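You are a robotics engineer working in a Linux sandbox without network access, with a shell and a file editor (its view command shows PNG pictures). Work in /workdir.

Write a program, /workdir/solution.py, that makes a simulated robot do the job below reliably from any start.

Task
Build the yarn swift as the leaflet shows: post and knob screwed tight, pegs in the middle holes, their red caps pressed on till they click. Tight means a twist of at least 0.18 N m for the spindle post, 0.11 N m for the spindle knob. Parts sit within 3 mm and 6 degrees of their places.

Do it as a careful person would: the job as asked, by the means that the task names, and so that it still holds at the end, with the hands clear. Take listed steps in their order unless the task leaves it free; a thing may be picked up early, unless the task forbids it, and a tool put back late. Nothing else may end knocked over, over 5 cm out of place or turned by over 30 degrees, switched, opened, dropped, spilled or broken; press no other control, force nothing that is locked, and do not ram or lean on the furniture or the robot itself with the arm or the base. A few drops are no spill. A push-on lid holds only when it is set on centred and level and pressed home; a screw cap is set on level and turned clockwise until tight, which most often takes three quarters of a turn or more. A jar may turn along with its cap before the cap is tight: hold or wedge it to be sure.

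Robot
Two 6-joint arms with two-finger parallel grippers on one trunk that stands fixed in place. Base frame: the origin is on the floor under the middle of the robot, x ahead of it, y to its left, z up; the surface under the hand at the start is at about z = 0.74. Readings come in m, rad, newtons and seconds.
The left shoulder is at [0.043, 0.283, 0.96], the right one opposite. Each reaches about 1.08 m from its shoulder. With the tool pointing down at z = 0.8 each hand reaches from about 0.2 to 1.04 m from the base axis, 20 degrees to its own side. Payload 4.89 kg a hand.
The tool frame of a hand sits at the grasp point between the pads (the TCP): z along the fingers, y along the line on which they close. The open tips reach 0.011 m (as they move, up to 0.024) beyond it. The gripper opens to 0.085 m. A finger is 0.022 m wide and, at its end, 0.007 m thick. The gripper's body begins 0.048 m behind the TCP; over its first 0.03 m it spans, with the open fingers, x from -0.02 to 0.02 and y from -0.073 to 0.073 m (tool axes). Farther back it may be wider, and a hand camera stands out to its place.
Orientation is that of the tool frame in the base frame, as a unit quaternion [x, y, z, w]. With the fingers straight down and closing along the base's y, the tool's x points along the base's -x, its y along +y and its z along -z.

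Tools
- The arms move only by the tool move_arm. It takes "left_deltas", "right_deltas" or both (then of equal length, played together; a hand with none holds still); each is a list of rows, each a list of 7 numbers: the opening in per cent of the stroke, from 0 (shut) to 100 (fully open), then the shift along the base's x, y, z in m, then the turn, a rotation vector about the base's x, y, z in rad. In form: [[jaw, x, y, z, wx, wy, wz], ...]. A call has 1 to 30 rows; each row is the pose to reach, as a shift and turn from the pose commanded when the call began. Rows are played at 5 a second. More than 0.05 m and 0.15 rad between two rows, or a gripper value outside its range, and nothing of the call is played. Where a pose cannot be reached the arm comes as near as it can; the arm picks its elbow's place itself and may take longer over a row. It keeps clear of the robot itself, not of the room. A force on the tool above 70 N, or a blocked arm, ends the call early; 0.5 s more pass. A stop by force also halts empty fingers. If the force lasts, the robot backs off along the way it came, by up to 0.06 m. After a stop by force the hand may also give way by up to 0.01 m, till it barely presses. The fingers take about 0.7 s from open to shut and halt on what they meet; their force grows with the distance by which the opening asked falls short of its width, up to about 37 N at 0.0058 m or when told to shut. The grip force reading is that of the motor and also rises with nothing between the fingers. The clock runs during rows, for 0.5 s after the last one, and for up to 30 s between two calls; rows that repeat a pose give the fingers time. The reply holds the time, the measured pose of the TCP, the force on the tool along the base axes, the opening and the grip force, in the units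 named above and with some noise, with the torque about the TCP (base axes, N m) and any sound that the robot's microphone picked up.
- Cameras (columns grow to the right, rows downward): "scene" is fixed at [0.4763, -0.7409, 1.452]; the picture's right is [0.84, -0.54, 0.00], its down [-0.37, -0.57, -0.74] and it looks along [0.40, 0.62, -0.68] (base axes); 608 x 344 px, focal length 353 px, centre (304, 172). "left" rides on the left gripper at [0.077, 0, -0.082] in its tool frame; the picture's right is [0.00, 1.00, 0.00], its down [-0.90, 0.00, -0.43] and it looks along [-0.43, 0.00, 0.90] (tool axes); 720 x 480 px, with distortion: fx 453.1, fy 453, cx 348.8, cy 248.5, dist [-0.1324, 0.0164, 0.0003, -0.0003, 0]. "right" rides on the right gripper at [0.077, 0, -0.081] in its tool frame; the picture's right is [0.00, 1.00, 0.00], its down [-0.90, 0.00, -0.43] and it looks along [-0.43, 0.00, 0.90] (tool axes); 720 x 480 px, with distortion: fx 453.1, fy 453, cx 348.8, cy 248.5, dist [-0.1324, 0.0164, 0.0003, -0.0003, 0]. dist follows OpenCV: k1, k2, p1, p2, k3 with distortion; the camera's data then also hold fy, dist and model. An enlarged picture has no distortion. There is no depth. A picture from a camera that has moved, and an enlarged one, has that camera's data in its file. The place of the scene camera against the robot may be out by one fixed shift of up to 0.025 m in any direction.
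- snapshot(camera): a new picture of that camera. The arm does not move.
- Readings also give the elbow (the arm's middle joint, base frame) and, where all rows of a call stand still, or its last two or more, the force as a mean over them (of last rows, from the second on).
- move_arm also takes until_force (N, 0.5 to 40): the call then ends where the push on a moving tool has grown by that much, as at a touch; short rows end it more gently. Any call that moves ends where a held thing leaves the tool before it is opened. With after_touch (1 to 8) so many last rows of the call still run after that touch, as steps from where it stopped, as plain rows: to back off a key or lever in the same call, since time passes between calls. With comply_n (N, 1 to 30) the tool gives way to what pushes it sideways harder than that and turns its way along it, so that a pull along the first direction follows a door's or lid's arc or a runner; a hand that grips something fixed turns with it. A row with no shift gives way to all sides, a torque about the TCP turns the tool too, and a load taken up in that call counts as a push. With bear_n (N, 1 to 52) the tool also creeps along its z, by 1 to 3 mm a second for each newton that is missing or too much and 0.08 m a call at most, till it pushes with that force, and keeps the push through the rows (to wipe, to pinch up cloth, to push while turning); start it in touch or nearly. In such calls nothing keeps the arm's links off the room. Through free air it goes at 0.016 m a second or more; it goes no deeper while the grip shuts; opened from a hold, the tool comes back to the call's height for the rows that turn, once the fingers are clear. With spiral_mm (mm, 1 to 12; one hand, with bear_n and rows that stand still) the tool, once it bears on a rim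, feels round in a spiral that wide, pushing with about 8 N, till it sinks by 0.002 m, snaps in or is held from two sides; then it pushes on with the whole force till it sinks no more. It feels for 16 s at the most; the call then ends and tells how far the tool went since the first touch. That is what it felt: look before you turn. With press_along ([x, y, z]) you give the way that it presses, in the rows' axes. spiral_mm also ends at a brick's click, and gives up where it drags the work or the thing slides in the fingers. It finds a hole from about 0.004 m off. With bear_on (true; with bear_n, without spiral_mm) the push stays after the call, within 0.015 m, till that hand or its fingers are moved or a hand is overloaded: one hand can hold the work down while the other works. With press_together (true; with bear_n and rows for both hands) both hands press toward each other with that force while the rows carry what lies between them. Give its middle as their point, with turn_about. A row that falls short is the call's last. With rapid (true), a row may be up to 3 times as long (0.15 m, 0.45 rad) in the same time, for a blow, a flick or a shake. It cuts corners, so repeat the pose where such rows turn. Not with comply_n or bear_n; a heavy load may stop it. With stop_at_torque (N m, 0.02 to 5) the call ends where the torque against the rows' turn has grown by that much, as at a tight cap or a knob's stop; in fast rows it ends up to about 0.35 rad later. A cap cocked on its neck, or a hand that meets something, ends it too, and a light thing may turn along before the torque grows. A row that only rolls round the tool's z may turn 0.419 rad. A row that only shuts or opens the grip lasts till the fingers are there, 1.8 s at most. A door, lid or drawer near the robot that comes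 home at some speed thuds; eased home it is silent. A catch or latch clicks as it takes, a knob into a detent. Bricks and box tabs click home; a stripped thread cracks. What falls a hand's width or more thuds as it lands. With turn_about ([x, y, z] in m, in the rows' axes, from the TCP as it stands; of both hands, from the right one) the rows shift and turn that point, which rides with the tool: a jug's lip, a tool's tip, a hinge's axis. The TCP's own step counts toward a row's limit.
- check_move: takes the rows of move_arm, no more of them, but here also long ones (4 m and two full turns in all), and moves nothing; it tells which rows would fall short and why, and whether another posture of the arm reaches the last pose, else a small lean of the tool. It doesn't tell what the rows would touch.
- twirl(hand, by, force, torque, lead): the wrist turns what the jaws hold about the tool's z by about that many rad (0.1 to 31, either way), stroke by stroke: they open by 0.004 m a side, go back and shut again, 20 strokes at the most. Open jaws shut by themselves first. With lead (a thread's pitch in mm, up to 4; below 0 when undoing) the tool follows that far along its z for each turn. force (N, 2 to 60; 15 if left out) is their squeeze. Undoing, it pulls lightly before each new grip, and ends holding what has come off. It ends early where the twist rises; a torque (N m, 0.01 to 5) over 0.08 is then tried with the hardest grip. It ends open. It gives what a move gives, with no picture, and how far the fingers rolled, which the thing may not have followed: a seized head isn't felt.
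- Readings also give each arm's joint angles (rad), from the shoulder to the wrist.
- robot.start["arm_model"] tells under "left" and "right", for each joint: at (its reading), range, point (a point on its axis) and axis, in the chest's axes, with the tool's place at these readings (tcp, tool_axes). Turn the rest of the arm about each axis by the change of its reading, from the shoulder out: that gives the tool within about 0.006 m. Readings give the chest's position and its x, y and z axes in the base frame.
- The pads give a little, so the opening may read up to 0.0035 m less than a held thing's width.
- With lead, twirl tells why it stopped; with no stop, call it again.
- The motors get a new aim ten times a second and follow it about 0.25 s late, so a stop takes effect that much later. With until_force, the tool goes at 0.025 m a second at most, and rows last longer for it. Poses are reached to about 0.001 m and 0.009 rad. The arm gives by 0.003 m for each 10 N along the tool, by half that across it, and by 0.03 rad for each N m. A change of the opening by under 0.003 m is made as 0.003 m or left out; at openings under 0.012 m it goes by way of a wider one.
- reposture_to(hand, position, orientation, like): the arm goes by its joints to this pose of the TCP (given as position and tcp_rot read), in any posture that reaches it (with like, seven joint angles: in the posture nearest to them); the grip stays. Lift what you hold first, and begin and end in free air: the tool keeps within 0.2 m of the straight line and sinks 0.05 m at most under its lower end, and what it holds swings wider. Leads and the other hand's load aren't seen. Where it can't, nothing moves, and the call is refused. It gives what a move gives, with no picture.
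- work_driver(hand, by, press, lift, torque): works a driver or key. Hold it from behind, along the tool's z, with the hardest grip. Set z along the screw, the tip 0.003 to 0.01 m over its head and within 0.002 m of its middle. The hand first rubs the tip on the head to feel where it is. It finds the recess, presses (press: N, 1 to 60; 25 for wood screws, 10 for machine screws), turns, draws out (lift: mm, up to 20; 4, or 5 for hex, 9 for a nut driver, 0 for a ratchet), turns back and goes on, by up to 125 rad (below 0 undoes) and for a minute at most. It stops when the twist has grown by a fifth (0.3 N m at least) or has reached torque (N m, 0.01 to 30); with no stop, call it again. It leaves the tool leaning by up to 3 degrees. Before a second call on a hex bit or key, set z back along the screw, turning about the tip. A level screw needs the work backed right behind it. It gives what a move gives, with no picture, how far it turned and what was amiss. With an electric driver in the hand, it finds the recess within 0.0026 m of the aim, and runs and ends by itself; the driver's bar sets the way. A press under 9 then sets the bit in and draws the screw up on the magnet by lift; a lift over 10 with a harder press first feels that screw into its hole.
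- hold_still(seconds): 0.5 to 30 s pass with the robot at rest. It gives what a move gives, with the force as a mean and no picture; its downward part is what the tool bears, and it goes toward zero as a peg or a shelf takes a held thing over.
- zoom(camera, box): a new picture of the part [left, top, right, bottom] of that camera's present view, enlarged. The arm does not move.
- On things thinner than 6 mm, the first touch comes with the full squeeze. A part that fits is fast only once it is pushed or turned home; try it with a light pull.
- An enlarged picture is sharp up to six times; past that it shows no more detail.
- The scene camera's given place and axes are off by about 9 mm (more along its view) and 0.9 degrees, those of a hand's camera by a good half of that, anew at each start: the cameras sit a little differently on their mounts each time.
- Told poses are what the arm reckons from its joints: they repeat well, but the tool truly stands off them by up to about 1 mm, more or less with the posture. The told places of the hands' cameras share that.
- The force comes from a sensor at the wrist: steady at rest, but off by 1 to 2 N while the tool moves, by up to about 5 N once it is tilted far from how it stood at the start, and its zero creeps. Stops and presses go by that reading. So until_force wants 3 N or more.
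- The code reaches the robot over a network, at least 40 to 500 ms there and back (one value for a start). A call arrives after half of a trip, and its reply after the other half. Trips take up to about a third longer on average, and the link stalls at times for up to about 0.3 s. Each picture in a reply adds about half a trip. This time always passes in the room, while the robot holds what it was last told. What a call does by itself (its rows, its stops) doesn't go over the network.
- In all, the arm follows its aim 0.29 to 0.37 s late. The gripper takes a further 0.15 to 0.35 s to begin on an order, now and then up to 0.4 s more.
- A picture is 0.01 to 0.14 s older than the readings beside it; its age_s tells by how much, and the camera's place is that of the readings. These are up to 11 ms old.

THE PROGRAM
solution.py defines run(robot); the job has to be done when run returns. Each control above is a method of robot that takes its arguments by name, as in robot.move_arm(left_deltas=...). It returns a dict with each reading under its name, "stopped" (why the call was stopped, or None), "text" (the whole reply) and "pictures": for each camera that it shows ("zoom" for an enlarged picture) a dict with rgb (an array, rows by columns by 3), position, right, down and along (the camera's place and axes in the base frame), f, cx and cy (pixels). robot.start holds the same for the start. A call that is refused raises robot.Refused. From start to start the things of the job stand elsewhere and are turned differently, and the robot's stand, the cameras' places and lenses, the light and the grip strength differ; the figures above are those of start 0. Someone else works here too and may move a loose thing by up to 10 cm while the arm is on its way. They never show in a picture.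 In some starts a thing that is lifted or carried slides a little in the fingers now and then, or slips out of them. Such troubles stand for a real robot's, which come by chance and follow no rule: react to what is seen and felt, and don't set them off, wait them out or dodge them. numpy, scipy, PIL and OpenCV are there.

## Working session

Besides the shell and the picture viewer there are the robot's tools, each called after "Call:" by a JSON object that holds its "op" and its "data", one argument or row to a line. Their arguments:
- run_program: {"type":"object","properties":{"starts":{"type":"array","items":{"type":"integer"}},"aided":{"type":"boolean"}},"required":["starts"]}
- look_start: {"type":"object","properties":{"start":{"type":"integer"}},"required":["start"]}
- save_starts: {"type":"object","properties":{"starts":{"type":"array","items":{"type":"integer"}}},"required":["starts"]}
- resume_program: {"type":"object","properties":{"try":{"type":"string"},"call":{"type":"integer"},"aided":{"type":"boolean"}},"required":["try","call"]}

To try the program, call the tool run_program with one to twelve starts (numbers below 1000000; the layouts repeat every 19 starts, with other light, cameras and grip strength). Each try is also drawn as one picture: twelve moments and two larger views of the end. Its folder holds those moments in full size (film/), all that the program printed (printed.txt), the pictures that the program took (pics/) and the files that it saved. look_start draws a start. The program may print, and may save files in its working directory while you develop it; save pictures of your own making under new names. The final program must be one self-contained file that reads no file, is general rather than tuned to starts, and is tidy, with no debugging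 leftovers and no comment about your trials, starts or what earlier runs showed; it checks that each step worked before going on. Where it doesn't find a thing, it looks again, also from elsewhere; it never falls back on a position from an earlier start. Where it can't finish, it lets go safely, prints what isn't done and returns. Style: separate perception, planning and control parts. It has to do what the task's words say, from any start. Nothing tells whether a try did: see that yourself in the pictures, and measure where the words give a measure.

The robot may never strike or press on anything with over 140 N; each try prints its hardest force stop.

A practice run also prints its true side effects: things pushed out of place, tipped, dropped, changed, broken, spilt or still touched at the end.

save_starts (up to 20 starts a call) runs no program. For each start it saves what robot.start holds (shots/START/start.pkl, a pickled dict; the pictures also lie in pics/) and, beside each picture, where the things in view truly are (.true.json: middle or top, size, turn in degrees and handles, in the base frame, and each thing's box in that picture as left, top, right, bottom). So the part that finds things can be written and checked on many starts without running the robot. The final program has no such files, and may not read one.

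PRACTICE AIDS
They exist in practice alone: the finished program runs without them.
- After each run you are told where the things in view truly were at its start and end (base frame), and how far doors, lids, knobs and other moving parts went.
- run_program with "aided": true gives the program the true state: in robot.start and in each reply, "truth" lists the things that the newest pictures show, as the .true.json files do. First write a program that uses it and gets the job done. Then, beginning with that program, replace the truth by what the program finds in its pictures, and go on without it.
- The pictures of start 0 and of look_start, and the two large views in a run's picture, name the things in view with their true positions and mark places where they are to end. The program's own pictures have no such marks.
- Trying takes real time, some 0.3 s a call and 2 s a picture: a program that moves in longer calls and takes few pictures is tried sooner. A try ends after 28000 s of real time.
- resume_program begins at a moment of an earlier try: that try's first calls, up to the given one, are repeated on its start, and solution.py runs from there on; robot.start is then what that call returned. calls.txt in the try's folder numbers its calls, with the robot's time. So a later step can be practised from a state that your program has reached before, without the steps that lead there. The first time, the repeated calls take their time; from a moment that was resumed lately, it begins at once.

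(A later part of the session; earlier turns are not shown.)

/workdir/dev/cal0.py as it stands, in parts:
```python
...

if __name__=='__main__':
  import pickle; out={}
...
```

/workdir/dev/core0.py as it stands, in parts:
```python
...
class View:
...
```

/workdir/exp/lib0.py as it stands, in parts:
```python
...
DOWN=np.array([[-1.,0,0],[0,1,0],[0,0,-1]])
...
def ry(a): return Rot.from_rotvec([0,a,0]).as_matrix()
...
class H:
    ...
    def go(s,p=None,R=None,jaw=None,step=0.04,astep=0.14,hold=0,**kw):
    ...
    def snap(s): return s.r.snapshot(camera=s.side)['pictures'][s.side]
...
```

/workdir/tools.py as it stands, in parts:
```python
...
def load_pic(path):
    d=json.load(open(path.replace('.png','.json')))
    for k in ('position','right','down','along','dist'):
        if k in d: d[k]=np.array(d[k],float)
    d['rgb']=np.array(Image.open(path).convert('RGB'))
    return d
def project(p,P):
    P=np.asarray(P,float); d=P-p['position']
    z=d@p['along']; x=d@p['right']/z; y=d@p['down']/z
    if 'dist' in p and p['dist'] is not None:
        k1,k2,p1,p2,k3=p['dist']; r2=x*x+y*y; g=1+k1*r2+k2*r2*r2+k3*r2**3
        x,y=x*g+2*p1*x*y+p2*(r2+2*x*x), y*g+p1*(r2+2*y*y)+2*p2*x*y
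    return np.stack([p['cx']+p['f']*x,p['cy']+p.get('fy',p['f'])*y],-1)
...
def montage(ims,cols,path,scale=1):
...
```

```bash
cd /workdir; d=$(ls -d runs/*|tail -1); head -17 $d/printed.txt | cut -c1-400; python3 -c "
from tools import *
import glob
f=sorted(glob.glob('$d/pics/*.png'))[3:]
ims=[]
for g in f:
    p=load_pic(g)
    xs=np.arange(-0.15,0.15,0.0007); zs=np.arange(0.36,-0.06,-0.0007); X,Z=np.meshgrid(xs,zs)
    uv=project(p,np.stack([0.7+X,np.full_like(X,-0.15),1.0+Z],-1)).astype(np.float32)
    o=cv2.remap(p['rgb'],uv[...,0],uv[...,1],cv2.INTER_LINEAR); o=(255*(o/255.)**.6).astype(np.uint8)
    for z in np.arange(0,0.35,0.05): o[int((0.36-z)/0.0007),::3]=(255,0,0)
    for x in np.arange(-0.1,0.11,0.05): o[::3,int((x+.15)/0.0007)]=(255,0,0)
    ims.append(o)
montage(ims,4,'/tmp/a.png')"
```

```text
 left p [0.6997 0.1627 1.135 ] err [-0.3 -0.1  0.9] rerr [ 0.0008 -0.0028  0.0035] f [ 4.2 -2.3  1.9] tq [ 0.4   0.26 -0.58] w 0.0853 g 0.1 t 6.7
 right p [ 0.7    -0.1498  0.9998] err [ 0.   0.2 -0.2] rerr [0.     0.0028 0.0014] f [-0.7  0.2  0. ] tq [-0.05 -0.11  0.02] w 0.0853 g 0.0 t 11.3
 right p [ 0.7    -0.1498  0.9998] err [ 0.   0.2 -0.2] rerr [0.     0.0028 0.0014] f [-0.8  0.2  0. ] tq [-0.04 -0.11  0.02] w 0.0472 g 0.1 t 14.5
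 right p [ 0.7    -0.1498  0.9998] err [ 0.   0.2 -0.2] rerr [0.     0.0028 0.0014] f [-0.8  0.2  0. ] tq [-0.04 -0.13  0.02] w 0.0173 g 0.0 t 17.6
STOPPED stopped in row 10 (right hand): the force on the tool changed by as much as was asked; the commanded pose now lies on the row's line, as far along as the tool got
100 right p [ 0.6401 -0.1005  0.7511] err [0. 0. 0.] rerr [0. 0. 0.] f [-0.6  0.3  1.4] tq [-0.03 -0.15  0.01] w 0.0853 g 0.0 t 29.6
STOPPED stopped in row 7 (right hand): the force on the tool changed by as much as was asked; the commanded pose now lies on the row's line, as far along as the tool got
55 right p [ 0.6404 -0.099   0.7615] err [0. 0. 0.] rerr [0. 0. 0.] f [-0.7  0.4  0.8] tq [-0.05 -0.1   0.01] w 0.0472 g 0.1 t 33.9
STOPPED stopped in row 7 (right hand): the force on the tool changed by as much as was asked; the commanded pose now lies on the row's line, as far along as the tool got
35 right p [ 0.6395 -0.1007  0.7637] err [0. 0. 0.] rerr [0. 0. 0.] f [-0.5  0.4  1.3] tq [-0.06 -0.08  0.03] w 0.0292 g 0.1 t 38.1
STOPPED stopped in row 7 (right hand): the force on the tool changed by as much as was asked; the commanded pose now lies on the row's line, as far along as the tool got
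18 right p [ 0.6407 -0.0998  0.7644] err [0. 0. 0.] rerr [0. 0. 0.] f [-1.2 -0.3  1.4] tq [ 0.04 -0.11  0.02] w 0.0151 g 0.1 t 42.2
STOPPED stopped in row 7 (right hand): the force on the tool changed by as much as was asked; the commanded pose now lies on the row's line, as far along as the tool got
0 right p [ 0.6399 -0.0999  0.7642] err [0. 0. 0.] rerr [0. 0. 0.] f [-1.9  0.   1.8] tq [ 0.04 -0.21  0.01] w 0.0 g 26.8 t 46.4
time_s: 46.4
left_position: [0.5993, 0.4005, 1.1004]
left_tcp_rot: [0.0, 1.0, -0.002, 0.001]
```

View /tmp/a.png

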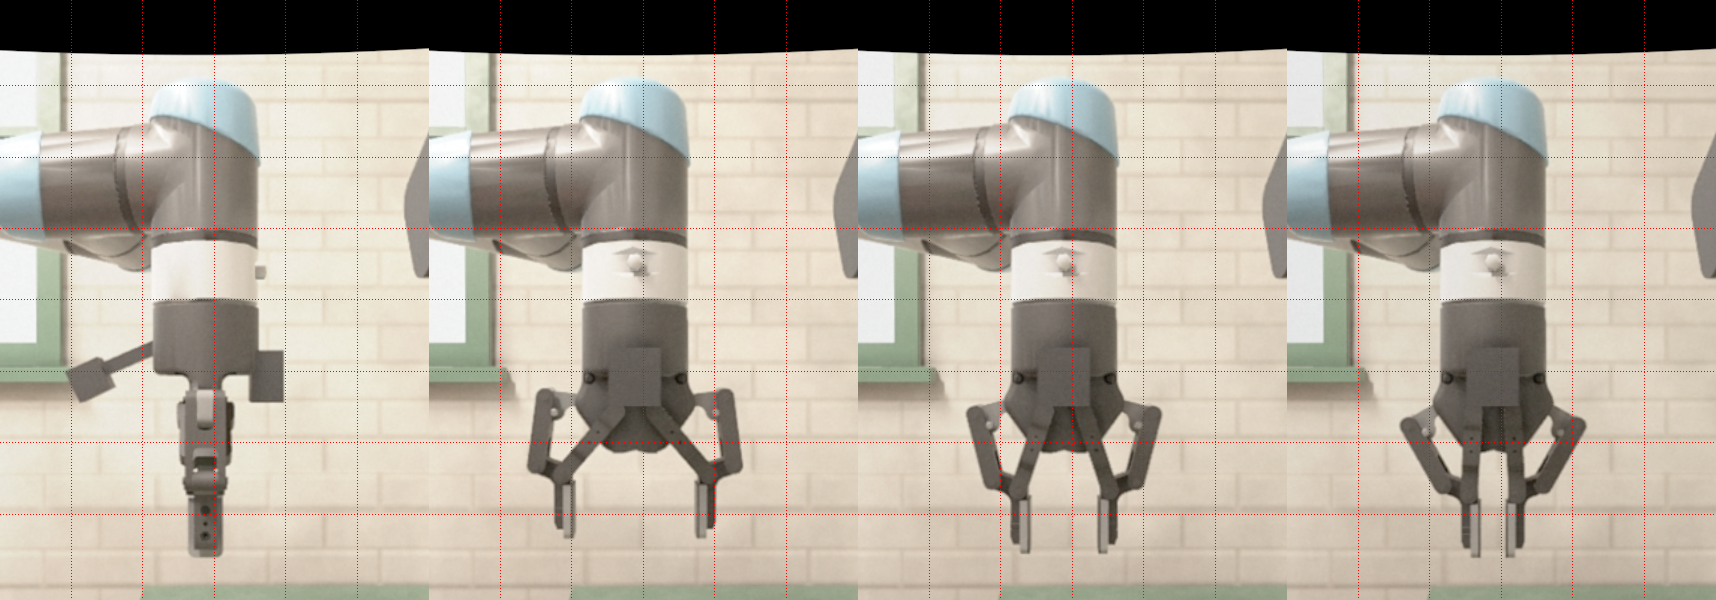

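```bash
cd /workdir
cat > exp/e5.py <<'EOF'
def run(robot):
    L=H(robot,'left'); R=H(robot,'right')
    L.go([0.6,0.48,1.17]); R.go([0.6,-0.48,1.17])
    for h,s in ((R,-1),(L,1)):
        for x,y,t in ((0.62,0.5,0),(0.78,0.5,0.1),(0.78,0.14,0.1),(0.62,0.14,0)):
            h.go([x,y*s,1.17],ry(-t)@DOWN,hold=1); h.snap()
        h.go([0.55,0.5*s,1.1],DOWN)
EOF
cat exp/lib0.py exp/e5.py > solution.py
```

```text
(no output)
```

Call:
{"op": "run_program", "data": {
  "starts": [0,1,2,3,4,5,6,7,8,9],
  "aided": true
}}

```text
start 0: the program ran to its end; ended at 30 s after 20 calls; force stops 0; side effects: none; picture: runs/008_start0/film.png
truly, at the start (base frame, m): 
truly, at the end (base frame, m):

start 1: the program ran to its end; ended at 30 s after 20 calls; force stops 0; side effects: none; picture: runs/008_start1/film.png
truly, at the start (base frame, m): 
truly, at the end (base frame, m):

start 2: the program ran to its end; ended at 30 s after 20 calls; force stops 0; side effects: none; picture: runs/008_start2/film.png
truly, at the start (base frame, m): 
truly, at the end (base frame, m):

start 3: the program ran to its end; ended at 26 s after 20 calls; force stops 0; side effects: none; picture: runs/008_start3/film.png
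truly, at the start (base frame, m): 
truly, at the end (base frame, m):

start 4: the program ran to its end; ended at 27 s after 20 calls; force stops 0; side effects: none; picture: runs/008_start4/film.png
truly, at the start (base frame, m): 
truly, at the end (base frame, m):

start 5: the program ran to its end; ended at 25 s after 20 calls; force stops 0; side effects: none; picture: runs/008_start5/film.png
truly, at the start (base frame, m): 
truly, at the end (base frame, m):

start 6: the program ran to its end; ended at 36 s after 20 calls; force stops 0; side effects: none; picture: runs/008_start6/film.png
truly, at the start (base frame, m): 
truly, at the end (base frame, m):

start 7: the program ran to its end; ended at 34 s after 20 calls; force stops 0; side effects: none; picture: runs/008_start7/film.png
truly, at the start (base frame, m): 
truly, at the end (base frame, m):

start 8: the program ran to its end; ended at 31 s after 20 calls; force stops 0; side effects: none; picture: runs/008_start8/film.png
truly, at the start (base frame, m): 
truly, at the end (base frame, m):

start 9: the program ran to its end; ended at 27 s after 20 calls; force stops 0; side effects: none; picture: runs/008_start9/film.png
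truly, at the start (base frame, m): 
truly, at the end (base frame, m):
```

Call:
{"op": "run_program", "data": {
  "starts": [10,11,12,13,14,15,16,17,18],
  "aided": true
}}

```text
start 10: the program ran to its end; ended at 27 s after 20 calls; force stops 0; side effects: none; picture: runs/009_start10/film.png
truly, at the start (base frame, m): 
truly, at the end (base frame, m):

start 11: the program ran to its end; ended at 29 s after 20 calls; force stops 0; side effects: none; picture: runs/009_start11/film.png
truly, at the start (base frame, m): 
truly, at the end (base frame, m):

start 12: the program ran to its end; ended at 27 s after 20 calls; force stops 0; side effects: none; picture: runs/009_start12/film.png
truly, at the start (base frame, m): 
truly, at the end (base frame, m):

start 13: the program ran to its end; ended at 30 s after 20 calls; force stops 0; side effects: none; picture: runs/009_start13/film.png
truly, at the start (base frame, m): 
truly, at the end (base frame, m):

start 14: the program ran to its end; ended at 26 s after 20 calls; force stops 0; side effects: none; picture: runs/009_start14/film.png
truly, at the start (base frame, m): 
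truly, at the end (base frame, m):

start 15: the program ran to its end; ended at 31 s after 20 calls; force stops 0; side effects: none; picture: runs/009_start15/film.png
truly, at the start (base frame, m): 
truly, at the end (base frame, m):

start 16: the program ran to its end; ended at 26 s after 20 calls; force stops 0; side effects: none; picture: runs/009_start16/film.png
truly, at the start (base frame, m): 
truly, at the end (base frame, m):

start 17: the program ran to its end; ended at 32 s after 20 calls; force stops 0; side effects: none; picture: runs/009_start17/film.png
truly, at the start (base frame, m): 
truly, at the end (base frame, m):

start 18: the program ran to its end; ended at 28 s after 20 calls; force stops 0; side effects: none; picture: runs/009_start18/film.png
truly, at the start (base frame, m): 
truly, at the end (base frame, m):
```

```bash
cd /workdir; ls runs | tail -19 | tr '\n' ' '; cat > dev/mos.py <<'EOF'
import sys,glob,pickle; sys.path[:0]=['.','dev']
from tools import load_pic,montage
from core0 import *
def views(s):
    d=(glob.glob(f'runs/008_start{s}')+glob.glob(f'runs/009_start{s}'))[0]
    return [View(load_pic(f)) for f in sorted(glob.glob(d+'/pics/*.png'))[3:]]
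if __name__=='__main__':
  xs=np.arange(1.3,0.5,-0.0035); ys=np.arange(0.85,-0.75,-0.0035); X,Y=np.meshgrid(xs,ys,indexing='ij'); G=np.stack([X,Y,np.full_like(X,.755)],-1)
  ims=[]
  for s in range(19):
    best=np.full(X.shape,9.); out=np.zeros(X.shape+(3,),np.uint8)
    for v in views(s):
        uv=v.project(G).astype(np.float32); u,w=uv[...,0],uv[...,1]
        ok=(u>0)&(u<719)&(w>0)&(w<479)&((w<280)|((u>215)&(u<470)))
        d=np.where(ok,np.linalg.norm(G-v.p,axis=-1),9); im=cv2.remap(v.rgb,u,w,cv2.INTER_LINEAR); out[d<best]=im[d<best]; best=np.minimum(best,d)
    cv2.putText(out,str(s),(5,20),0,0.7,(255,255,0),2); ims.append(out)
  montage(ims,4,'/tmp/a.png')
EOF
python3 dev/mos.py
```

```text
008_start0 008_start1 008_start2 008_start3 008_start4 008_start5 008_start6 008_start7 008_start8 008_start9 009_start10 009_start11 009_start12 009_start13 009_start14 009_start15 009_start16 009_start17 009_start18 
```

View /tmp/a.png

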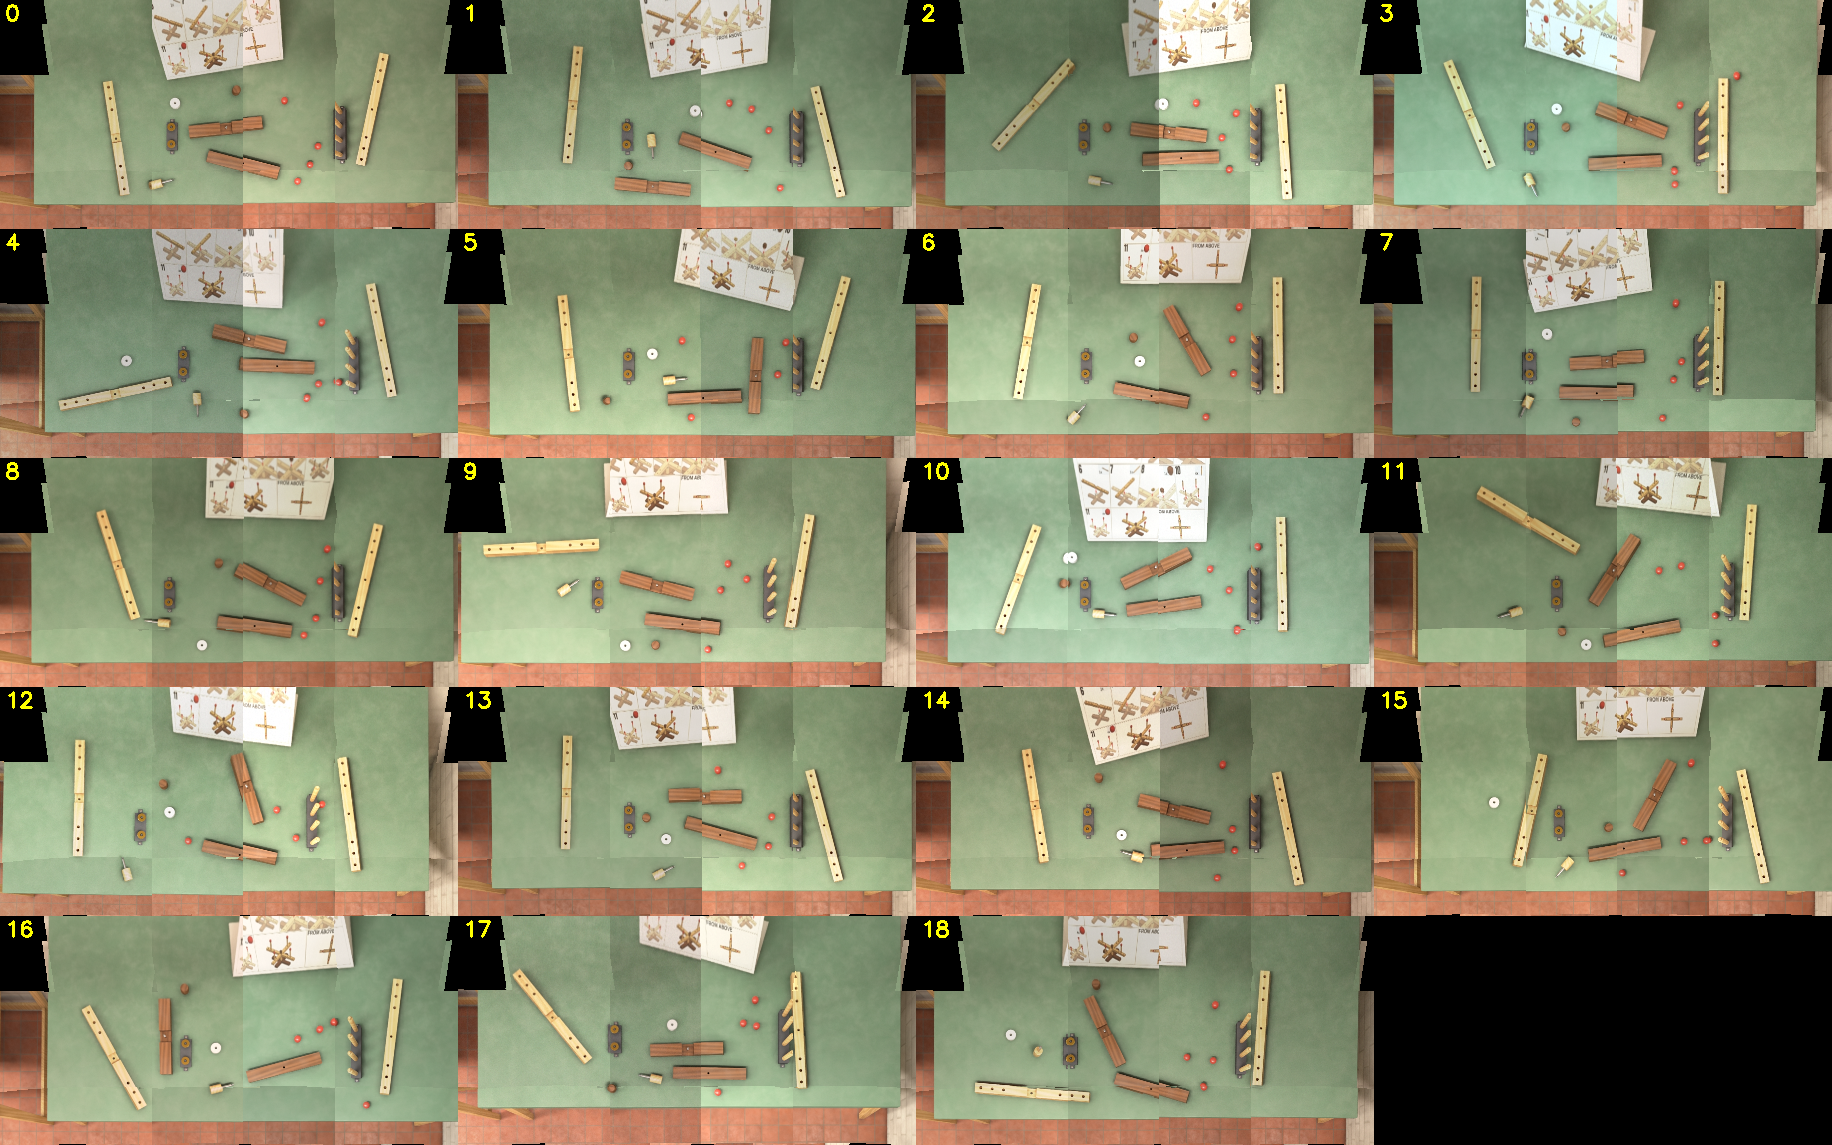

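```bash
cd /workdir; cat > dev/col.py <<'EOF'
import sys; sys.path[:0]=['.','dev']
from mos import *
xs=np.arange(1.0,0.64,-0.002); ys=np.arange(0.6,-0.6,-0.002); X,Y=np.meshgrid(xs,ys,indexing='ij'); G=np.stack([X,Y,np.full_like(X,.755)],-1)
def feat(rgb):
    f=np.log(cv2.GaussianBlur(rgb.astype(np.float32),(0,0),0.8)+8); F=np.dstack([f[...,0]-f[...,1],f[...,2]-f[...,1],f[...,1]])
    m=(F[...,0]<-0.08)&(F[...,1]<-0.02); t=np.median(F[m],0); return F-t,t
A=np.zeros((600,800,3),np.uint8); B=A.copy(); T=[]
for s in range(19):
    for v in views(s):
        F,t=feat(v.rgb); T.append(t)
        uv=v.project(G).astype(np.float32); u,w=uv[...,0],uv[...,1]
        ok=(u>0)&(u<719)&(w>0)&(w<479)&((w<280)|((u>215)&(u<470)))
        g=np.linalg.norm(np.dstack([cv2.Sobel(F,cv2.CV_32F,1,0),cv2.Sobel(F,cv2.CV_32F,0,1)]),axis=2)
        f=cv2.remap(F,u,w,cv2.INTER_NEAREST); c=cv2.remap(v.rgb,u,w,cv2.INTER_NEAREST); ok&=cv2.remap(g,u,w,cv2.INTER_NEAREST)<0.5
        f=f[ok]; c=c[ok]
        A[np.clip(400-f[:,1]*-300-250,0,599).astype(int),np.clip(100+f[:,0]*500,0,799).astype(int)]=c
        B[np.clip(150-f[:,2]*250,0,599).astype(int),np.clip(100+f[:,0]*500,0,799).astype(int)]=c
T=np.array(T); print(T.min(0),T.max(0),np.median(T,0))
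for I in (A,B):
    for a in np.arange(0,1.4,.2): I[::4,int(100+a*500)]=255; cv2.putText(I,'%.1f'%a,(int(100+a*500),590),0,.5,(255,255,255))
for b in np.arange(-.4,1.4,.2): A[int(150+b*300),::4]=255; cv2.putText(A,'%.1f'%b,(5,int(150+b*300)),0,.5,(255,255,255))
A[:]=A
for b in np.arange(-1.6,.6,.2): B[int(150-b*250),::4]=255; cv2.putText(B,'%.1f'%b,(5,int(150-b*250)),0,.5,(255,255,255))
montage([A,B],2,'/tmp/a.png')
EOF
sed -i 's/400-f\[:,1\]\*-300-250/150-f[:,1]*300/' dev/col.py; python3 dev/col.py
```

```text
[-0.23312163 -0.2715578   4.831687  ] [-0.08638763 -0.17477703  5.356346  ] [-0.11897302 -0.23596025  5.138747  ]
```

View /tmp/a.png

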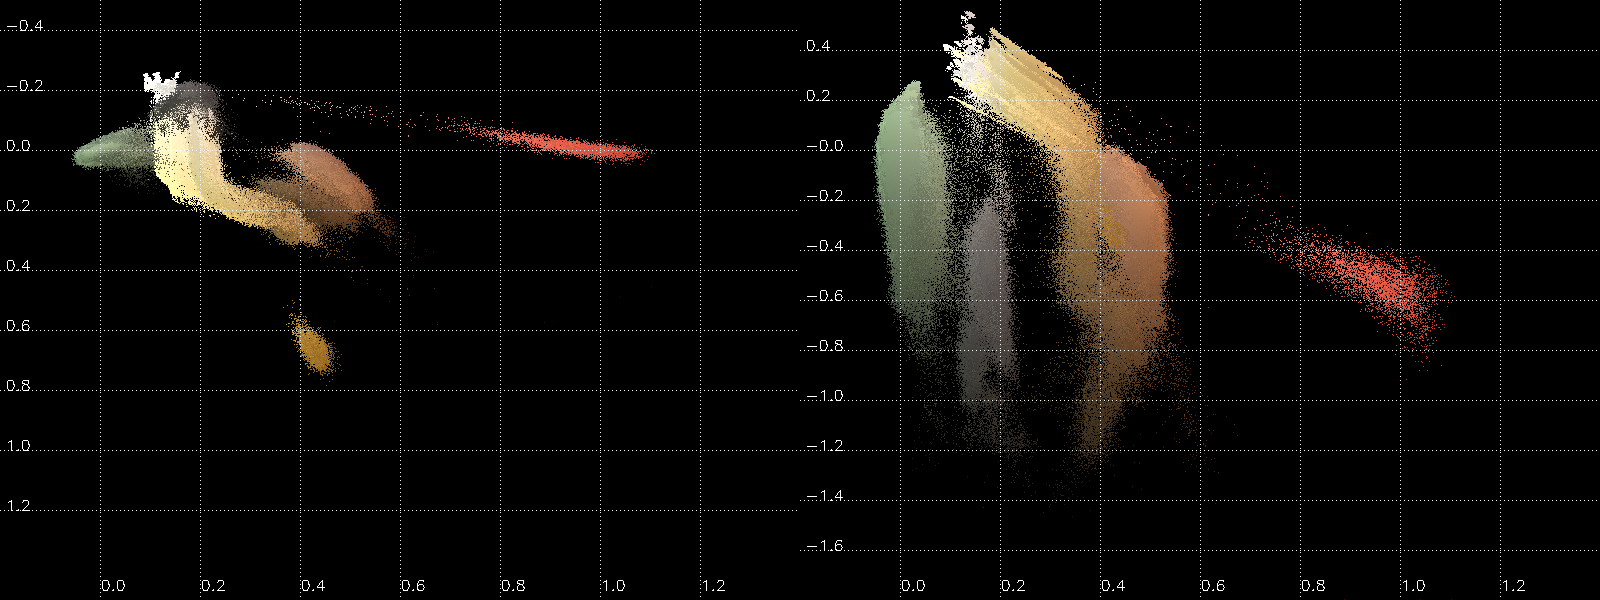

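```bash
cd /workdir; mkdir -p src
cat > src/a_model.py <<'EOF'
"""Build a yarn swift with two arms.

The file has five parts: the model of the parts and of the gripper, perception, planning,
control, and the job itself.  Lengths are in metres, angles in radians, forces in newtons.
A pose is a 4 x 4 matrix; a part's origin is the middle of its underside, with z up.
"""
import itertools
from dataclasses import dataclass, field

import cv2
import numpy as np
from scipy.optimize import least_squares
from scipy.spatial.transform import Rotation

# ======================================================================================
# Model
# ======================================================================================

MM = 0.001
UP = np.array([0.0, 0.0, 1.0])
TABLE_Z = 0.74


class Trouble(Exception):
    """A step did not go as planned."""


def turn(axis, angle):
    return Rotation.from_rotvec(np.asarray(axis, float) * angle).as_matrix()


def pose(position=(0, 0, 0), rotation=np.eye(3)):
    matrix = np.eye(4)
    matrix[:3, :3], matrix[:3, 3] = rotation, position
    return matrix


def upright(x, y, z=TABLE_Z, yaw=0.0):
    return pose((x, y, z), turn(UP, yaw))


def shifted(frame, offset):
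    return pose(frame[:3, 3] + offset, frame[:3, :3])


def inverse(frame):
    return pose(-frame[:3, 3] @ frame[:3, :3], frame[:3, :3].T)


def to_world(frame, points):
    return np.asarray(points) @ frame[:3, :3].T + frame[:3, 3]


def to_local(frame, points):
    return (np.asarray(points) - frame[:3, 3]) @ frame[:3, :3]


def yaw_of(frame):
    return np.arctan2(frame[1, 0], frame[0, 0])


def heading(angle):
    return np.array([np.cos(angle), np.sin(angle), 0.0])


def wrap(angle, period=2 * np.pi):
    return (angle + period / 2) % period - period / 2


def flat_distance(a, b):
    return float(np.linalg.norm(a[:2, 3] - b[:2, 3]))


@dataclass
class Solid:
    """A box, or a cylinder about its own z, given by its middle and its half sizes."""
    frame: np.ndarray
    half: np.ndarray
    round: bool = False

    def placed(self, frame):
        return Solid(frame @ self.frame, self.half, self.round)

    def distance(self, points):
        local = np.abs(to_local(self.frame, points))
        if self.round:
            local = np.stack([np.hypot(local[..., 0], local[..., 1]), local[..., 2]], -1)
        out = local - (self.half[1:] if self.round else self.half)
        return np.linalg.norm(np.maximum(out, 0), axis=-1) + np.minimum(out.max(-1), 0)

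    def hides(self, eye, points, margin):
        """Tell for each point whether the solid, grown by margin, lies between it and the eye."""
        start = to_local(self.frame, eye)
        ray = to_local(self.frame, points) - start + 1e-12
        half = self.half + margin
        a, b = (-half - start) / ray, (half - start) / ray
        near, far = np.minimum(a, b), np.maximum(a, b)
        if self.round:
            square = (ray[..., :2] ** 2).sum(-1)
            middle = -(ray[..., :2] @ start[:2]) / square
            spread = np.sqrt(np.maximum(middle ** 2 - (start[:2] @ start[:2] - half[0] ** 2) / square, 0))
            near[..., :2], far[..., :2] = (middle - spread)[..., None], (middle + spread)[..., None]
        return np.maximum(near.max(-1), 0) < np.minimum(far.min(-1), 1)

    def spheres(self):
        """Fill the solid with spheres, as rows of x, y, z and radius."""
        radius = self.half.min()
        counts = np.ceil((self.half - radius) / max(radius, 4 * MM) * 1.5).astype(int) + 1
        axes = [np.linspace(radius - h, h - radius, n) for h, n in zip(self.half, counts)]
        centres = np.array(list(itertools.product(*axes)))
        if self.round:
            centres = centres[np.hypot(*centres[:, :2].T) <= self.half[0] - radius + MM]
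        return np.column_stack([to_world(self.frame, centres), np.full(len(centres), radius)])


def box(low, high):
    low, high = np.array(low, float), np.array(high, float)
    return Solid(pose((low + high) / 2), np.abs(high - low) / 2)


def cylinder(radius, bottom, top):
    return Solid(pose((0, 0, (bottom + top) / 2)), np.array([radius, radius, (top - bottom) / 2]), True)


@dataclass
class Shape:
    """What a part fills, and the edges by which it shows in a picture."""
    solids: list
    lines: list = field(default_factory=list)       # straight edges: pairs of points
    rims: list = field(default_factory=list)        # level circles: x, z, radius
    profiles: list = field(default_factory=list)    # turned surfaces: radius and z, from below


def prism_lines(outline, width):
    corners = [[np.array([x, side * width / 2, z]) for x, z in outline] for side in (-1, 1)]
    lines = [(ring[i - 1], ring[i]) for ring in corners for i in range(len(ring))]
    return lines + list(zip(*corners))


def block_shape(length, width, height):
    outline = [(-length / 2, 0), (length / 2, 0), (length / 2, height), (-length / 2, height)]
    return Shape([box((-length / 2, -width / 2, 0), (length / 2, width / 2, height))], prism_lines(outline, width))


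def bar_shape(length, width, height, notch, notch_up, rims):
    end, gap, side = length / 2, notch / 2, width / 2
    back, face = (0, height) if notch_up else (height, 0)
    outline = [(-end, back), (end, back), (end, face), (gap, face), (gap, height / 2),
               (-gap, height / 2), (-gap, face), (-end, face)]
    solids = [box((-end, -side, 0), (-gap, side, height)), box((gap, -side, 0), (end, side, height)),
              box((-end, -side, back), (end, side, height / 2))]
    return Shape(solids, prism_lines(outline, width), rims)


def turned_shape(profiles, cylinders, rims=()):
    """All arguments are in millimetres."""
    return Shape([cylinder(*np.multiply(c, MM)) for c in cylinders],
                 rims=[(0, z * MM, radius * MM) for radius, z in rims],
                 profiles=[np.array(profile) * MM for profile in profiles])


BASE_LENGTH, BASE_WIDTH, BASE_HEIGHT, STUD_TOP = 0.256, 0.040, 0.022, 0.032
ARM_LENGTH, ARM_WIDTH, ARM_HEIGHT = 0.400, 0.032, 0.018
PEG_HOLES = (0.10, 0.14, 0.18)
POST_RADIUS, POST_BODY, SPINDLE_SHOULDER, SPINDLE_TOP = 0.014, 0.040, 0.0756, 0.085
WASHER_HEIGHT, SPACER_HEIGHT, KNOB_HEIGHT, CAP_HEIGHT = 0.003, 0.010, 0.024, 0.022
PEG_BODY, PEG_FOOT, PEG_TIP = 0.077, 0.012, 0.008
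RACK_HEIGHT, RACK_PITCH = 0.015, 0.050
HOLDER_SEAT, HOLDER_PITCH = 0.015, 0.060

ARM_HOLES = [(side * x, ARM_HEIGHT, 5 * MM) for side in (-1, 1) for x in PEG_HOLES]
SHAPES = {
    "lower base": bar_shape(BASE_LENGTH, BASE_WIDTH, BASE_HEIGHT, 0.0415, True, []),
    "upper base": bar_shape(BASE_LENGTH, BASE_WIDTH, BASE_HEIGHT, 0.0415, False, [(0, BASE_HEIGHT, 3.5 * MM)]),
    "lower arm": bar_shape(ARM_LENGTH, ARM_WIDTH, ARM_HEIGHT, 0.033, True,
                           ARM_HOLES + [(0, ARM_HEIGHT / 2, 4.5 * MM)]),
    "upper arm": bar_shape(ARM_LENGTH, ARM_WIDTH, ARM_HEIGHT, 0.033, False,
                           ARM_HOLES + [(0, ARM_HEIGHT, 4.5 * MM)]),
    "stud": turned_shape([[(3, 11), (3, 31), (2, 32)]], [(3, 11, 32)]),
    "post": turned_shape([[(14, 0), (14, 39), (13, 40)], [(4, 40), (4, 75.6)], [(3, 75.6), (3, 84), (2, 85)]],
                         [(14, 0, 40), (4, 40, 75.6), (3, 75.6, 85)]),
    "washer": turned_shape([[(13.5, 0), (14, 0.5), (14, 2.5), (13.5, 3)]], [(14, 0, 3)], [(5.0, 3)]),
    "spacer": turned_shape([[(18, 0), (18, 9.5), (17.5, 10)]], [(18, 0, 10)], [(4.4, 10)]),
    "knob": turned_shape([[(9, 0), (9, 6)], [(13, 6), (15, 10), (15, 20), (13, 24)]], [(9, 0, 6), (15, 6, 24)]),
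    "peg": turned_shape([[(4.7, -12), (4.7, 0)], [(8, 0), (8, 77)], [(3.7, 77), (3.7, 84), (2.7, 85)]],
                        [(4.7, -12, 0), (8, 0, 77), (3.7, 77, 85)]),
    "cap": turned_shape([[(7, 0), (10.5, 4), (12, 10), (11, 16), (7, 20.5), (2, 22)]], [(12, 0, 22)]),
    "rack": block_shape(0.19, 0.034, RACK_HEIGHT),
    "holder": block_shape(0.10, 0.040, 0.006),
}
BARS = ("lower base", "upper base", "lower arm", "upper arm")


@dataclass(eq=False)
class Part:
    """One thing on the table; its state is 'loose', 'held', 'built', 'fixed' or 'lost'."""
    kind: str
    frame: np.ndarray = None
    state: str = "lost"

    def solids(self):
        return [solid.placed(self.frame) for solid in SHAPES[self.kind].solids]


JAW_STROKE = 0.085
FINGER_HALF_WIDTH = 0.011


def finger_reach(opening):
    """How far the finger tips stand out beyond the tool point."""
    return float(np.interp(opening, [0, 0.015, 0.029, 0.047, 0.066, 0.085],
                           [0.0242, 0.0243, 0.0237, 0.0215, 0.0175, 0.011]))


def finger_solids(opening):
    """The fingers and their linkage in the tool frame."""
    tip, inner = finger_reach(opening), opening / 2
    knuckle = np.interp(opening, [0.0, 0.047, 0.085], [0.064, 0.068, 0.075])
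    solids = []
    for side in (-1, 1):
        solids += [box((-0.011, side * inner, tip - 0.038), (0.011, side * (inner + 0.008), tip)),
                   box((-0.011, side * inner, tip - 0.038), (0.011, side * (inner + 0.015), tip - 0.006)),
                   box((-0.018, side * inner, tip - 0.070), (0.018, side * (inner + 0.032), tip - 0.040)),
                   box((-0.015, side * 0.02, -0.092), (0.015, side * knuckle, -0.052))]
    return solids
EOF
cat > src/b_perception.py <<'EOF'


# ======================================================================================
# Perception
# ======================================================================================

OTHER, TABLE, RED, BRASS, DARK_WOOD, LIGHT_WOOD, WHITE, GREY = range(8)


class View:
    """One picture with its camera; 'mount' corrects the camera's told place and axes."""

    def __init__(self, picture, mount=np.zeros(6), fingers=()):
        self.rgb = picture["rgb"]
        self.fingers = list(fingers)
        self.focal = np.array([picture["f"], picture.get("fy", picture["f"])])
        self.centre = np.array([picture["cx"], picture["cy"]])
        self.size = np.array(self.rgb.shape[1::-1])
        self.lens = np.zeros(5) if picture.get("dist") is None else np.array(picture["dist"])
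        left, _, right = np.linalg.svd(np.column_stack([picture[k] for k in ("right", "down", "along")]))
        self.told = pose(picture["position"], left @ right)
        self.mount_on(mount)
        self._tensors, self._materials = {}, None

    def mount_on(self, mount):
        self.frame = self.told @ pose(mount[:3], Rotation.from_rotvec(mount[3:6]).as_matrix())
        self.eye = self.frame[:3, 3]

    def project(self, points):
        local = to_local(self.frame, points)
        depth = np.maximum(local[..., 2], 0.01)
        x, y = np.clip(local[..., 0] / depth, -1.4, 1.4), np.clip(local[..., 1] / depth, -1.4, 1.4)
        k1, k2, p1, p2, k3 = self.lens
        r2 = x * x + y * y
        gain = 1 + r2 * (k1 + r2 * (k2 + r2 * k3))
        bent = np.stack([x * gain + 2 * p1 * x * y + p2 * (r2 + 2 * x * x),
                         y * gain + 2 * p2 * x * y + p1 * (r2 + 2 * y * y)], -1)
        return bent * self.focal + self.centre

    def pixels_per_metre(self, points):
        return self.focal[0] / np.maximum(to_local(self.frame, points)[..., 2], 0.01)

    def sees(self, points, solids=(), margin=-0.4 * MM, finger_margin=2 * MM):
        pixels = self.project(points)
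        seen = ((pixels > 4) & (pixels < self.size - 5)).all(-1) & (to_local(self.frame, points)[..., 2] > 0.03)
        for solid, grown in [(s, finger_margin) for s in self.fingers] + [(s, margin) for s in solids]:
            seen[seen] = ~solid.hides(self.eye, points[seen], grown)
        return seen

    def colours(self, blur):
        """Redness, blueness and brightness, as logarithms: light and shade only shift them."""
        logs = np.log(cv2.GaussianBlur(self.rgb.astype(np.float32), (0, 0), blur) + 8)
        return np.dstack([logs[..., 0] - logs[..., 1], logs[..., 2] - logs[..., 1], logs[..., 1]])

    def edge_strength(self, pixels, normals, blur=1.0):
        """How fast the colour changes along the normals, scaled to the height of a step."""
        blur = max(1.0, round(float(blur) * 2) / 2)
        if blur not in self._tensors:
            colours = self.colours(blur) * np.float32([2.0, 1.3, 0.6])
            dx, dy = (cv2.Sobel(colours, cv2.CV_32F, i, 1 - i) * (blur + 1) / 4 for i in (1, 0))
            self._tensors[blur] = np.dstack([(dx * dx).sum(2), (dx * dy).sum(2), (dy * dy).sum(2)])
        pixels = pixels.astype(np.float32)
        tensor = cv2.remap(self._tensors[blur], pixels[..., 0], pixels[..., 1], cv2.INTER_LINEAR)
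        nx, ny = normals[:, :1], normals[:, 1:]
        across = tensor[..., 0] * nx * nx + 2 * tensor[..., 1] * nx * ny + tensor[..., 2] * ny * ny
        along = tensor[..., 0] + tensor[..., 2] - across
        return np.sqrt(np.maximum(across - along, 0))

    def materials(self):
        """Label each pixel by its colour against the table's; only the table top is labelled."""
        if self._materials is None:
            colours = self.colours(0.8)
            green = (colours[..., 0] + colours[..., 1] < -0.22) & (colours[..., 1] < -0.05) & (colours[..., 0] < 0)
            labels = np.full(green.shape, OTHER, np.uint8)
            if green.mean() > 0.03:
                red, blue, light = np.moveaxis(colours - np.median(colours[green], 0), -1, 0)
                labels[(red > 0.11) & (light > -0.15)] = LIGHT_WOOD
                labels[(red > 0.1) & (red < 0.28) & (blue > 0.05) & (light <= -0.15)] = GREY
                labels[(red > 0.05) & (red < 0.26) & (blue > 0.13) & (light > 0.05)] = WHITE
                labels[(red > 0.33) & (red + blue > 0.2) & (light < 0.08)] = DARK_WOOD
                labels[(red > 0.25) & (blue < -0.45)] = BRASS
                labels[red > 0.68] = RED
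                labels[(np.abs(red) < 0.1) & (np.abs(blue) < 0.12)] = TABLE
                labels[~convex_cover(labels == TABLE, 3000)] = OTHER
            self._materials = labels
        return self._materials


def convex_cover(mask, least_area):
    """The convex hull of all large patches of a mask."""
    opened = cv2.morphologyEx(mask.astype(np.uint8), cv2.MORPH_OPEN, np.ones((5, 5), np.uint8))
    contours, _ = cv2.findContours(opened, cv2.RETR_EXTERNAL, cv2.CHAIN_APPROX_SIMPLE)
    large = [contour for contour in contours if cv2.contourArea(contour) > least_area]
    cover = np.zeros(mask.shape, np.uint8)
    if large:
        cv2.fillConvexPoly(cover, cv2.convexHull(np.concatenate(large)), 1)
    return cover > 0


# --------------------------------------------------------------------------------------
# Fitting a shape's edges to pictures
# --------------------------------------------------------------------------------------

def circle_samples(x, z, radius, spacing):
    angles = np.linspace(0, 2 * np.pi, int(np.clip(2 * np.pi * radius / spacing, 20, 64)), endpoint=False)
    outward = np.column_stack([np.cos(angles), np.sin(angles), np.zeros_like(angles)])
    return outward * radius + (x, 0, z), np.cross(UP, outward), outward


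def line_samples(start, end, spacing):
    length = np.linalg.norm(end - start)
    count = int(np.ceil(length / spacing))
    shares = (np.arange(count) + 0.5) / count
    return start + shares[:, None] * (end - start), np.tile((end - start) / length, (count, 1))


def profile_samples(profile, eye, spacing):
    """The contour of a turned surface as it is seen from the eye."""
    closed = np.vstack([[0, profile[0, 1]], profile, [0, profile[-1, 1]]])
    steps = np.diff(closed, axis=0)
    normals = np.column_stack([steps[:, 1], -steps[:, 0]])
    samples = []
    for i, (radius, z) in enumerate(profile):
        points, tangents, outward = circle_samples(0, z, radius, spacing)
        facing = [((eye - points) * (outward * n[0] + UP * n[1])).sum(1) > 0 for n in normals[i:i + 2]]
        samples.append((points[facing[0] != facing[1]], tangents[facing[0] != facing[1]]))
    for (r0, z0), (r1, z1), (out, up) in zip(profile, profile[1:], normals[1:]):
        cosine = (out * r0 + up * (z0 - eye[2])) / (out * np.hypot(*eye[:2]) + 1e-12)
        if abs(cosine) < 1 and z1 - z0 > 1.5 * MM:
            for side in (-1, 1):
                outward = heading(np.arctan2(eye[1], eye[0]) + side * np.arccos(cosine))
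                samples.append(line_samples(outward * r0 + UP * z0, outward * r1 + UP * z1, spacing))
    return samples


def visible_edges(view, members, frame, obstacles):
    """Points on the visible edges of shapes that sit at fixed offsets from a frame.

    Gives the points in that frame, their pixels and the edges' normals in the picture.
    """
    points, tangents = [], []
    for shape, offset in members:
        eye = to_local(frame @ offset, view.eye)
        spacing = max(1.2 * MM, 2.5 * np.linalg.norm(eye) / view.focal[0])
        samples = [line_samples(start, end, 3 * spacing) for start, end in shape.lines]
        samples += [circle_samples(*rim, spacing)[:2] for rim in shape.rims]
        for profile in shape.profiles:
            samples += profile_samples(profile, eye, spacing)
        points.append(to_world(offset, np.concatenate([s[0] for s in samples])))
        tangents.append(np.concatenate([s[1] for s in samples]) @ offset[:3, :3].T)
    points, tangents = np.concatenate(points), np.concatenate(tangents)
    own = [solid.placed(frame @ offset) for shape, offset in members if len(members) > 1 or len(shape.solids) > 1
           or shape.lines for solid in shape.solids]
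    seen = view.sees(to_world(frame, points), own + list(obstacles))
    points, tangents = points[seen], tangents[seen]
    pixels = view.project(to_world(frame, points))
    along = view.project(to_world(frame, points + tangents * MM)) - pixels
    normals = along[:, ::-1] * (1, -1) / (np.linalg.norm(along, axis=1, keepdims=True) + 1e-9)
    return points, pixels, normals


EDGE_FLOOR = 0.07


def match_edges(view, pixels, normals, reach):
    """The offset in pixels of the best edge along each normal, and whether there is one."""
    steps = np.linspace(-1, 1, int(np.clip(4 * reach.max(), 9, 61)))
    offsets = reach[:, None] * steps
    strength = view.edge_strength(pixels[:, None] + normals[:, None] * offsets[..., None], normals,
                                  np.median(reach) / 8)
    peaks = (strength[:, 1:-1] >= strength[:, :-2]) & (strength[:, 1:-1] >= strength[:, 2:])
    merit = peaks * np.minimum(strength[:, 1:-1], 0.6) * np.exp(-0.7 * steps[1:-1] ** 2)
    rows, best = np.arange(len(pixels)), merit.argmax(1) + 1
    before, at, after = (strength[rows, best + k] for k in (-1, 0, 1))
    fraction = 0.5 * (before - after) / np.minimum(before - 2 * at + after, -1e-9)
    found = (merit.max(1) > 0) & (at > EDGE_FLOOR)
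    return reach * (steps[best] + np.clip(fraction, -1, 1) * (steps[1] - steps[0])), found


@dataclass
class Fit:
    frame: np.ndarray
    support: float      # share of the visible edges that the pictures confirm
    count: int


def search_shift(views, members, frame, obstacles, directions, reach):
    """Shift a frame within a plane to where the pictures show its edges best; also give the score."""
    steps = np.linspace(-reach, reach, 25)
    shifts = np.array(list(itertools.product(steps, steps))) @ directions
    total, count = np.zeros(len(shifts)), 1
    for view in views:
        points, _, normals = visible_edges(view, members, frame, obstacles)
        if len(points):
            thin = slice(None, None, len(points) // 250 + 1)
            world = to_world(frame, points[thin])
            blur = np.median(view.pixels_per_metre(world)) * reach / 20
            strength = view.edge_strength(view.project(world[:, None] + shifts), normals[thin], blur)
            total, count = total + np.minimum(strength, 0.35).sum(0), count + len(world)
    return shifted(frame, shifts[total.argmax()]), total.max() / count


def fit_shape(views, members, frame, spread, obstacles=(), axes=np.eye(3), search=0.0, reach=3 * MM):
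    """Fit the pose of shapes to the edges in pictures.

    spread tells how unsure the pose is: three shifts and three turns, along the given axes.
    """
    spread, prior = np.array(spread, float), frame
    free = spread > 0
    if search:
        plane = axes.T[np.argsort(-spread[:3], kind="stable")[:2]]
        frame, _ = search_shift(views, members, frame, obstacles, plane, search)
    basis = np.kron(np.eye(2), axes)[:, free]
    support, count = 0.0, 0
    for reach in (reach, reach * 0.7, reach * 0.5, 1.0 * MM, 0.7 * MM, 0.7 * MM):
        rows, errors, sizes, count = [], [], [], 0
        for view in views:
            points, pixels, normals = visible_edges(view, members, frame, obstacles)
            if len(points) < 3:
                continue
            world = to_world(frame, points)
            scale = view.pixels_per_metre(world)
            offsets, found = match_edges(view, pixels, normals, np.maximum(reach * scale, 2.0))
            slope = np.column_stack([((view.project(world + step) - pixels) * normals).sum(1) / 1e-4
                                     for step in np.eye(3) * 1e-4])
            rows.append(np.hstack([slope, np.cross(world - frame[:3, 3], slope)])[found] @ basis)
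            errors.append(offsets[found])
            sizes.append(np.maximum(0.25 * reach * scale, 0.5)[found])
            count += len(points)
        if sum(map(len, errors)) < 8:
            return Fit(frame, 0.0, count)
        rows, errors, sizes = np.concatenate(rows), np.concatenate(errors), np.concatenate(sizes)
        moved = np.concatenate([frame[:3, 3] - prior[:3, 3],
                                Rotation.from_matrix(frame[:3, :3] @ prior[:3, :3].T).as_rotvec()]) @ basis
        stiffness = np.diag(spread[free] ** -2.0)
        step = np.zeros(free.sum())
        for _ in range(5):
            weights = min(1, 20 / len(errors)) / (sizes ** 2 + (errors - rows @ step) ** 2)
            step = np.linalg.solve((rows.T * weights) @ rows + stiffness, (rows.T * weights) @ errors - stiffness @ moved)
        change = basis @ step
        frame = pose(frame[:3, 3] + change[:3], Rotation.from_rotvec(change[3:]).as_matrix() @ frame[:3, :3])
        support = float((np.abs(errors - rows @ step) < 2.2 * sizes).sum() / count)
    return Fit(frame, support, count)


def alone(kind):
    return [(SHAPES[kind], np.eye(4))]
EOF
cat > dev/dbg.py <<'EOF'
import sys,glob,pickle,os; sys.path[:0]=['/workdir','/workdir/dev']
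from tools import load_pic,montage
for _f in sorted(glob.glob('/workdir/src/[a-e]_*.py')): exec(compile(open(_f).read(),_f,'exec'))
np.set_printoptions(suppress=True,precision=2,linewidth=200)
def overlay(v,members,frame,obs=(),col=(0,0,255),im=None):
    im=v.rgb.copy() if im is None else im
    _,px,n=visible_edges(v,members,frame,obs)
    for p in px: cv2.circle(im,(int(round(p[0]*16)),int(round(p[1]*16))),20,col,-1,cv2.LINE_AA,4)
    return im
def lying(x,y,yaw): return pose((x,y,TABLE_Z+POST_RADIUS),turn(UP,yaw)@turn((0,1,0),np.pi/2))
EOF
cat > dev/t1.py <<'EOF'
from dbg import *
cal=pickle.load(open('dev/cal.pkl','rb'))[0]
z=sorted(glob.glob('runs/005_start0/pics/*zoom.png'))
V=[View(load_pic(f),cal[0 if i<8 else 1][:6]) for i,f in enumerate(z)]
S=(.005,.005,0,0,0,0); SY=(.005,.005,0,0,0,.1)
jobs=[([0,1],'post',lying(.656,.329,-1.3),SY),([2,3],'washer',upright(.8,.2585,.755),S),([4],'spacer',upright(.949,.246),S),([5],'lower base',upright(.864,.064,yaw=1.65),SY),([6],'knob',upright(.99,.03),S),([7],'lower arm',upright(.82,.45,yaw=.15),SY),([8],'upper base',upright(.732,.002,yaw=1.3),SY),([9],'cap',upright(.672,-.193),S),([10],'peg',upright(.762,-.34,.755),S)]
ims=[]
for idx,k,T,s in jobs:
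    vs=[V[i] for i in idx]; f=fit_shape(vs,alone(k),T,s,search=0.012)
    print(k,f.frame[:3,3]*1000,round(yaw_of(f.frame),3),round(f.support,2),f.count)
    ims.append(overlay(vs[0],alone(k),f.frame))
montage(ims,3,'/tmp/a.png',0.85)
EOF
time python3 dev/t1.py
```

```text
post [655.26 330.12 754.  ] -1.311 0.78 431
washer [800.37 258.59 755.  ] 0.0 0.79 188
spacer [950.72 247.26 740.  ] 0.0 0.83 103
lower base [856.62  66.57 740.  ] 1.676 0.8 135
knob [990.28  29.6  740.  ] 0.0 1.0 77
lower arm [821.57 449.97 740.  ] 0.151 0.99 141
upper base [724.94   6.38 740.  ] 1.31 0.72 114
cap [ 663.34 -187.64  740.  ] 0.0 0.89 89
peg [ 760.17 -331.38  755.  ] 0.0 0.55 223
real	0m3.958s
user	0m3.672s
sys	0m0.278s
```

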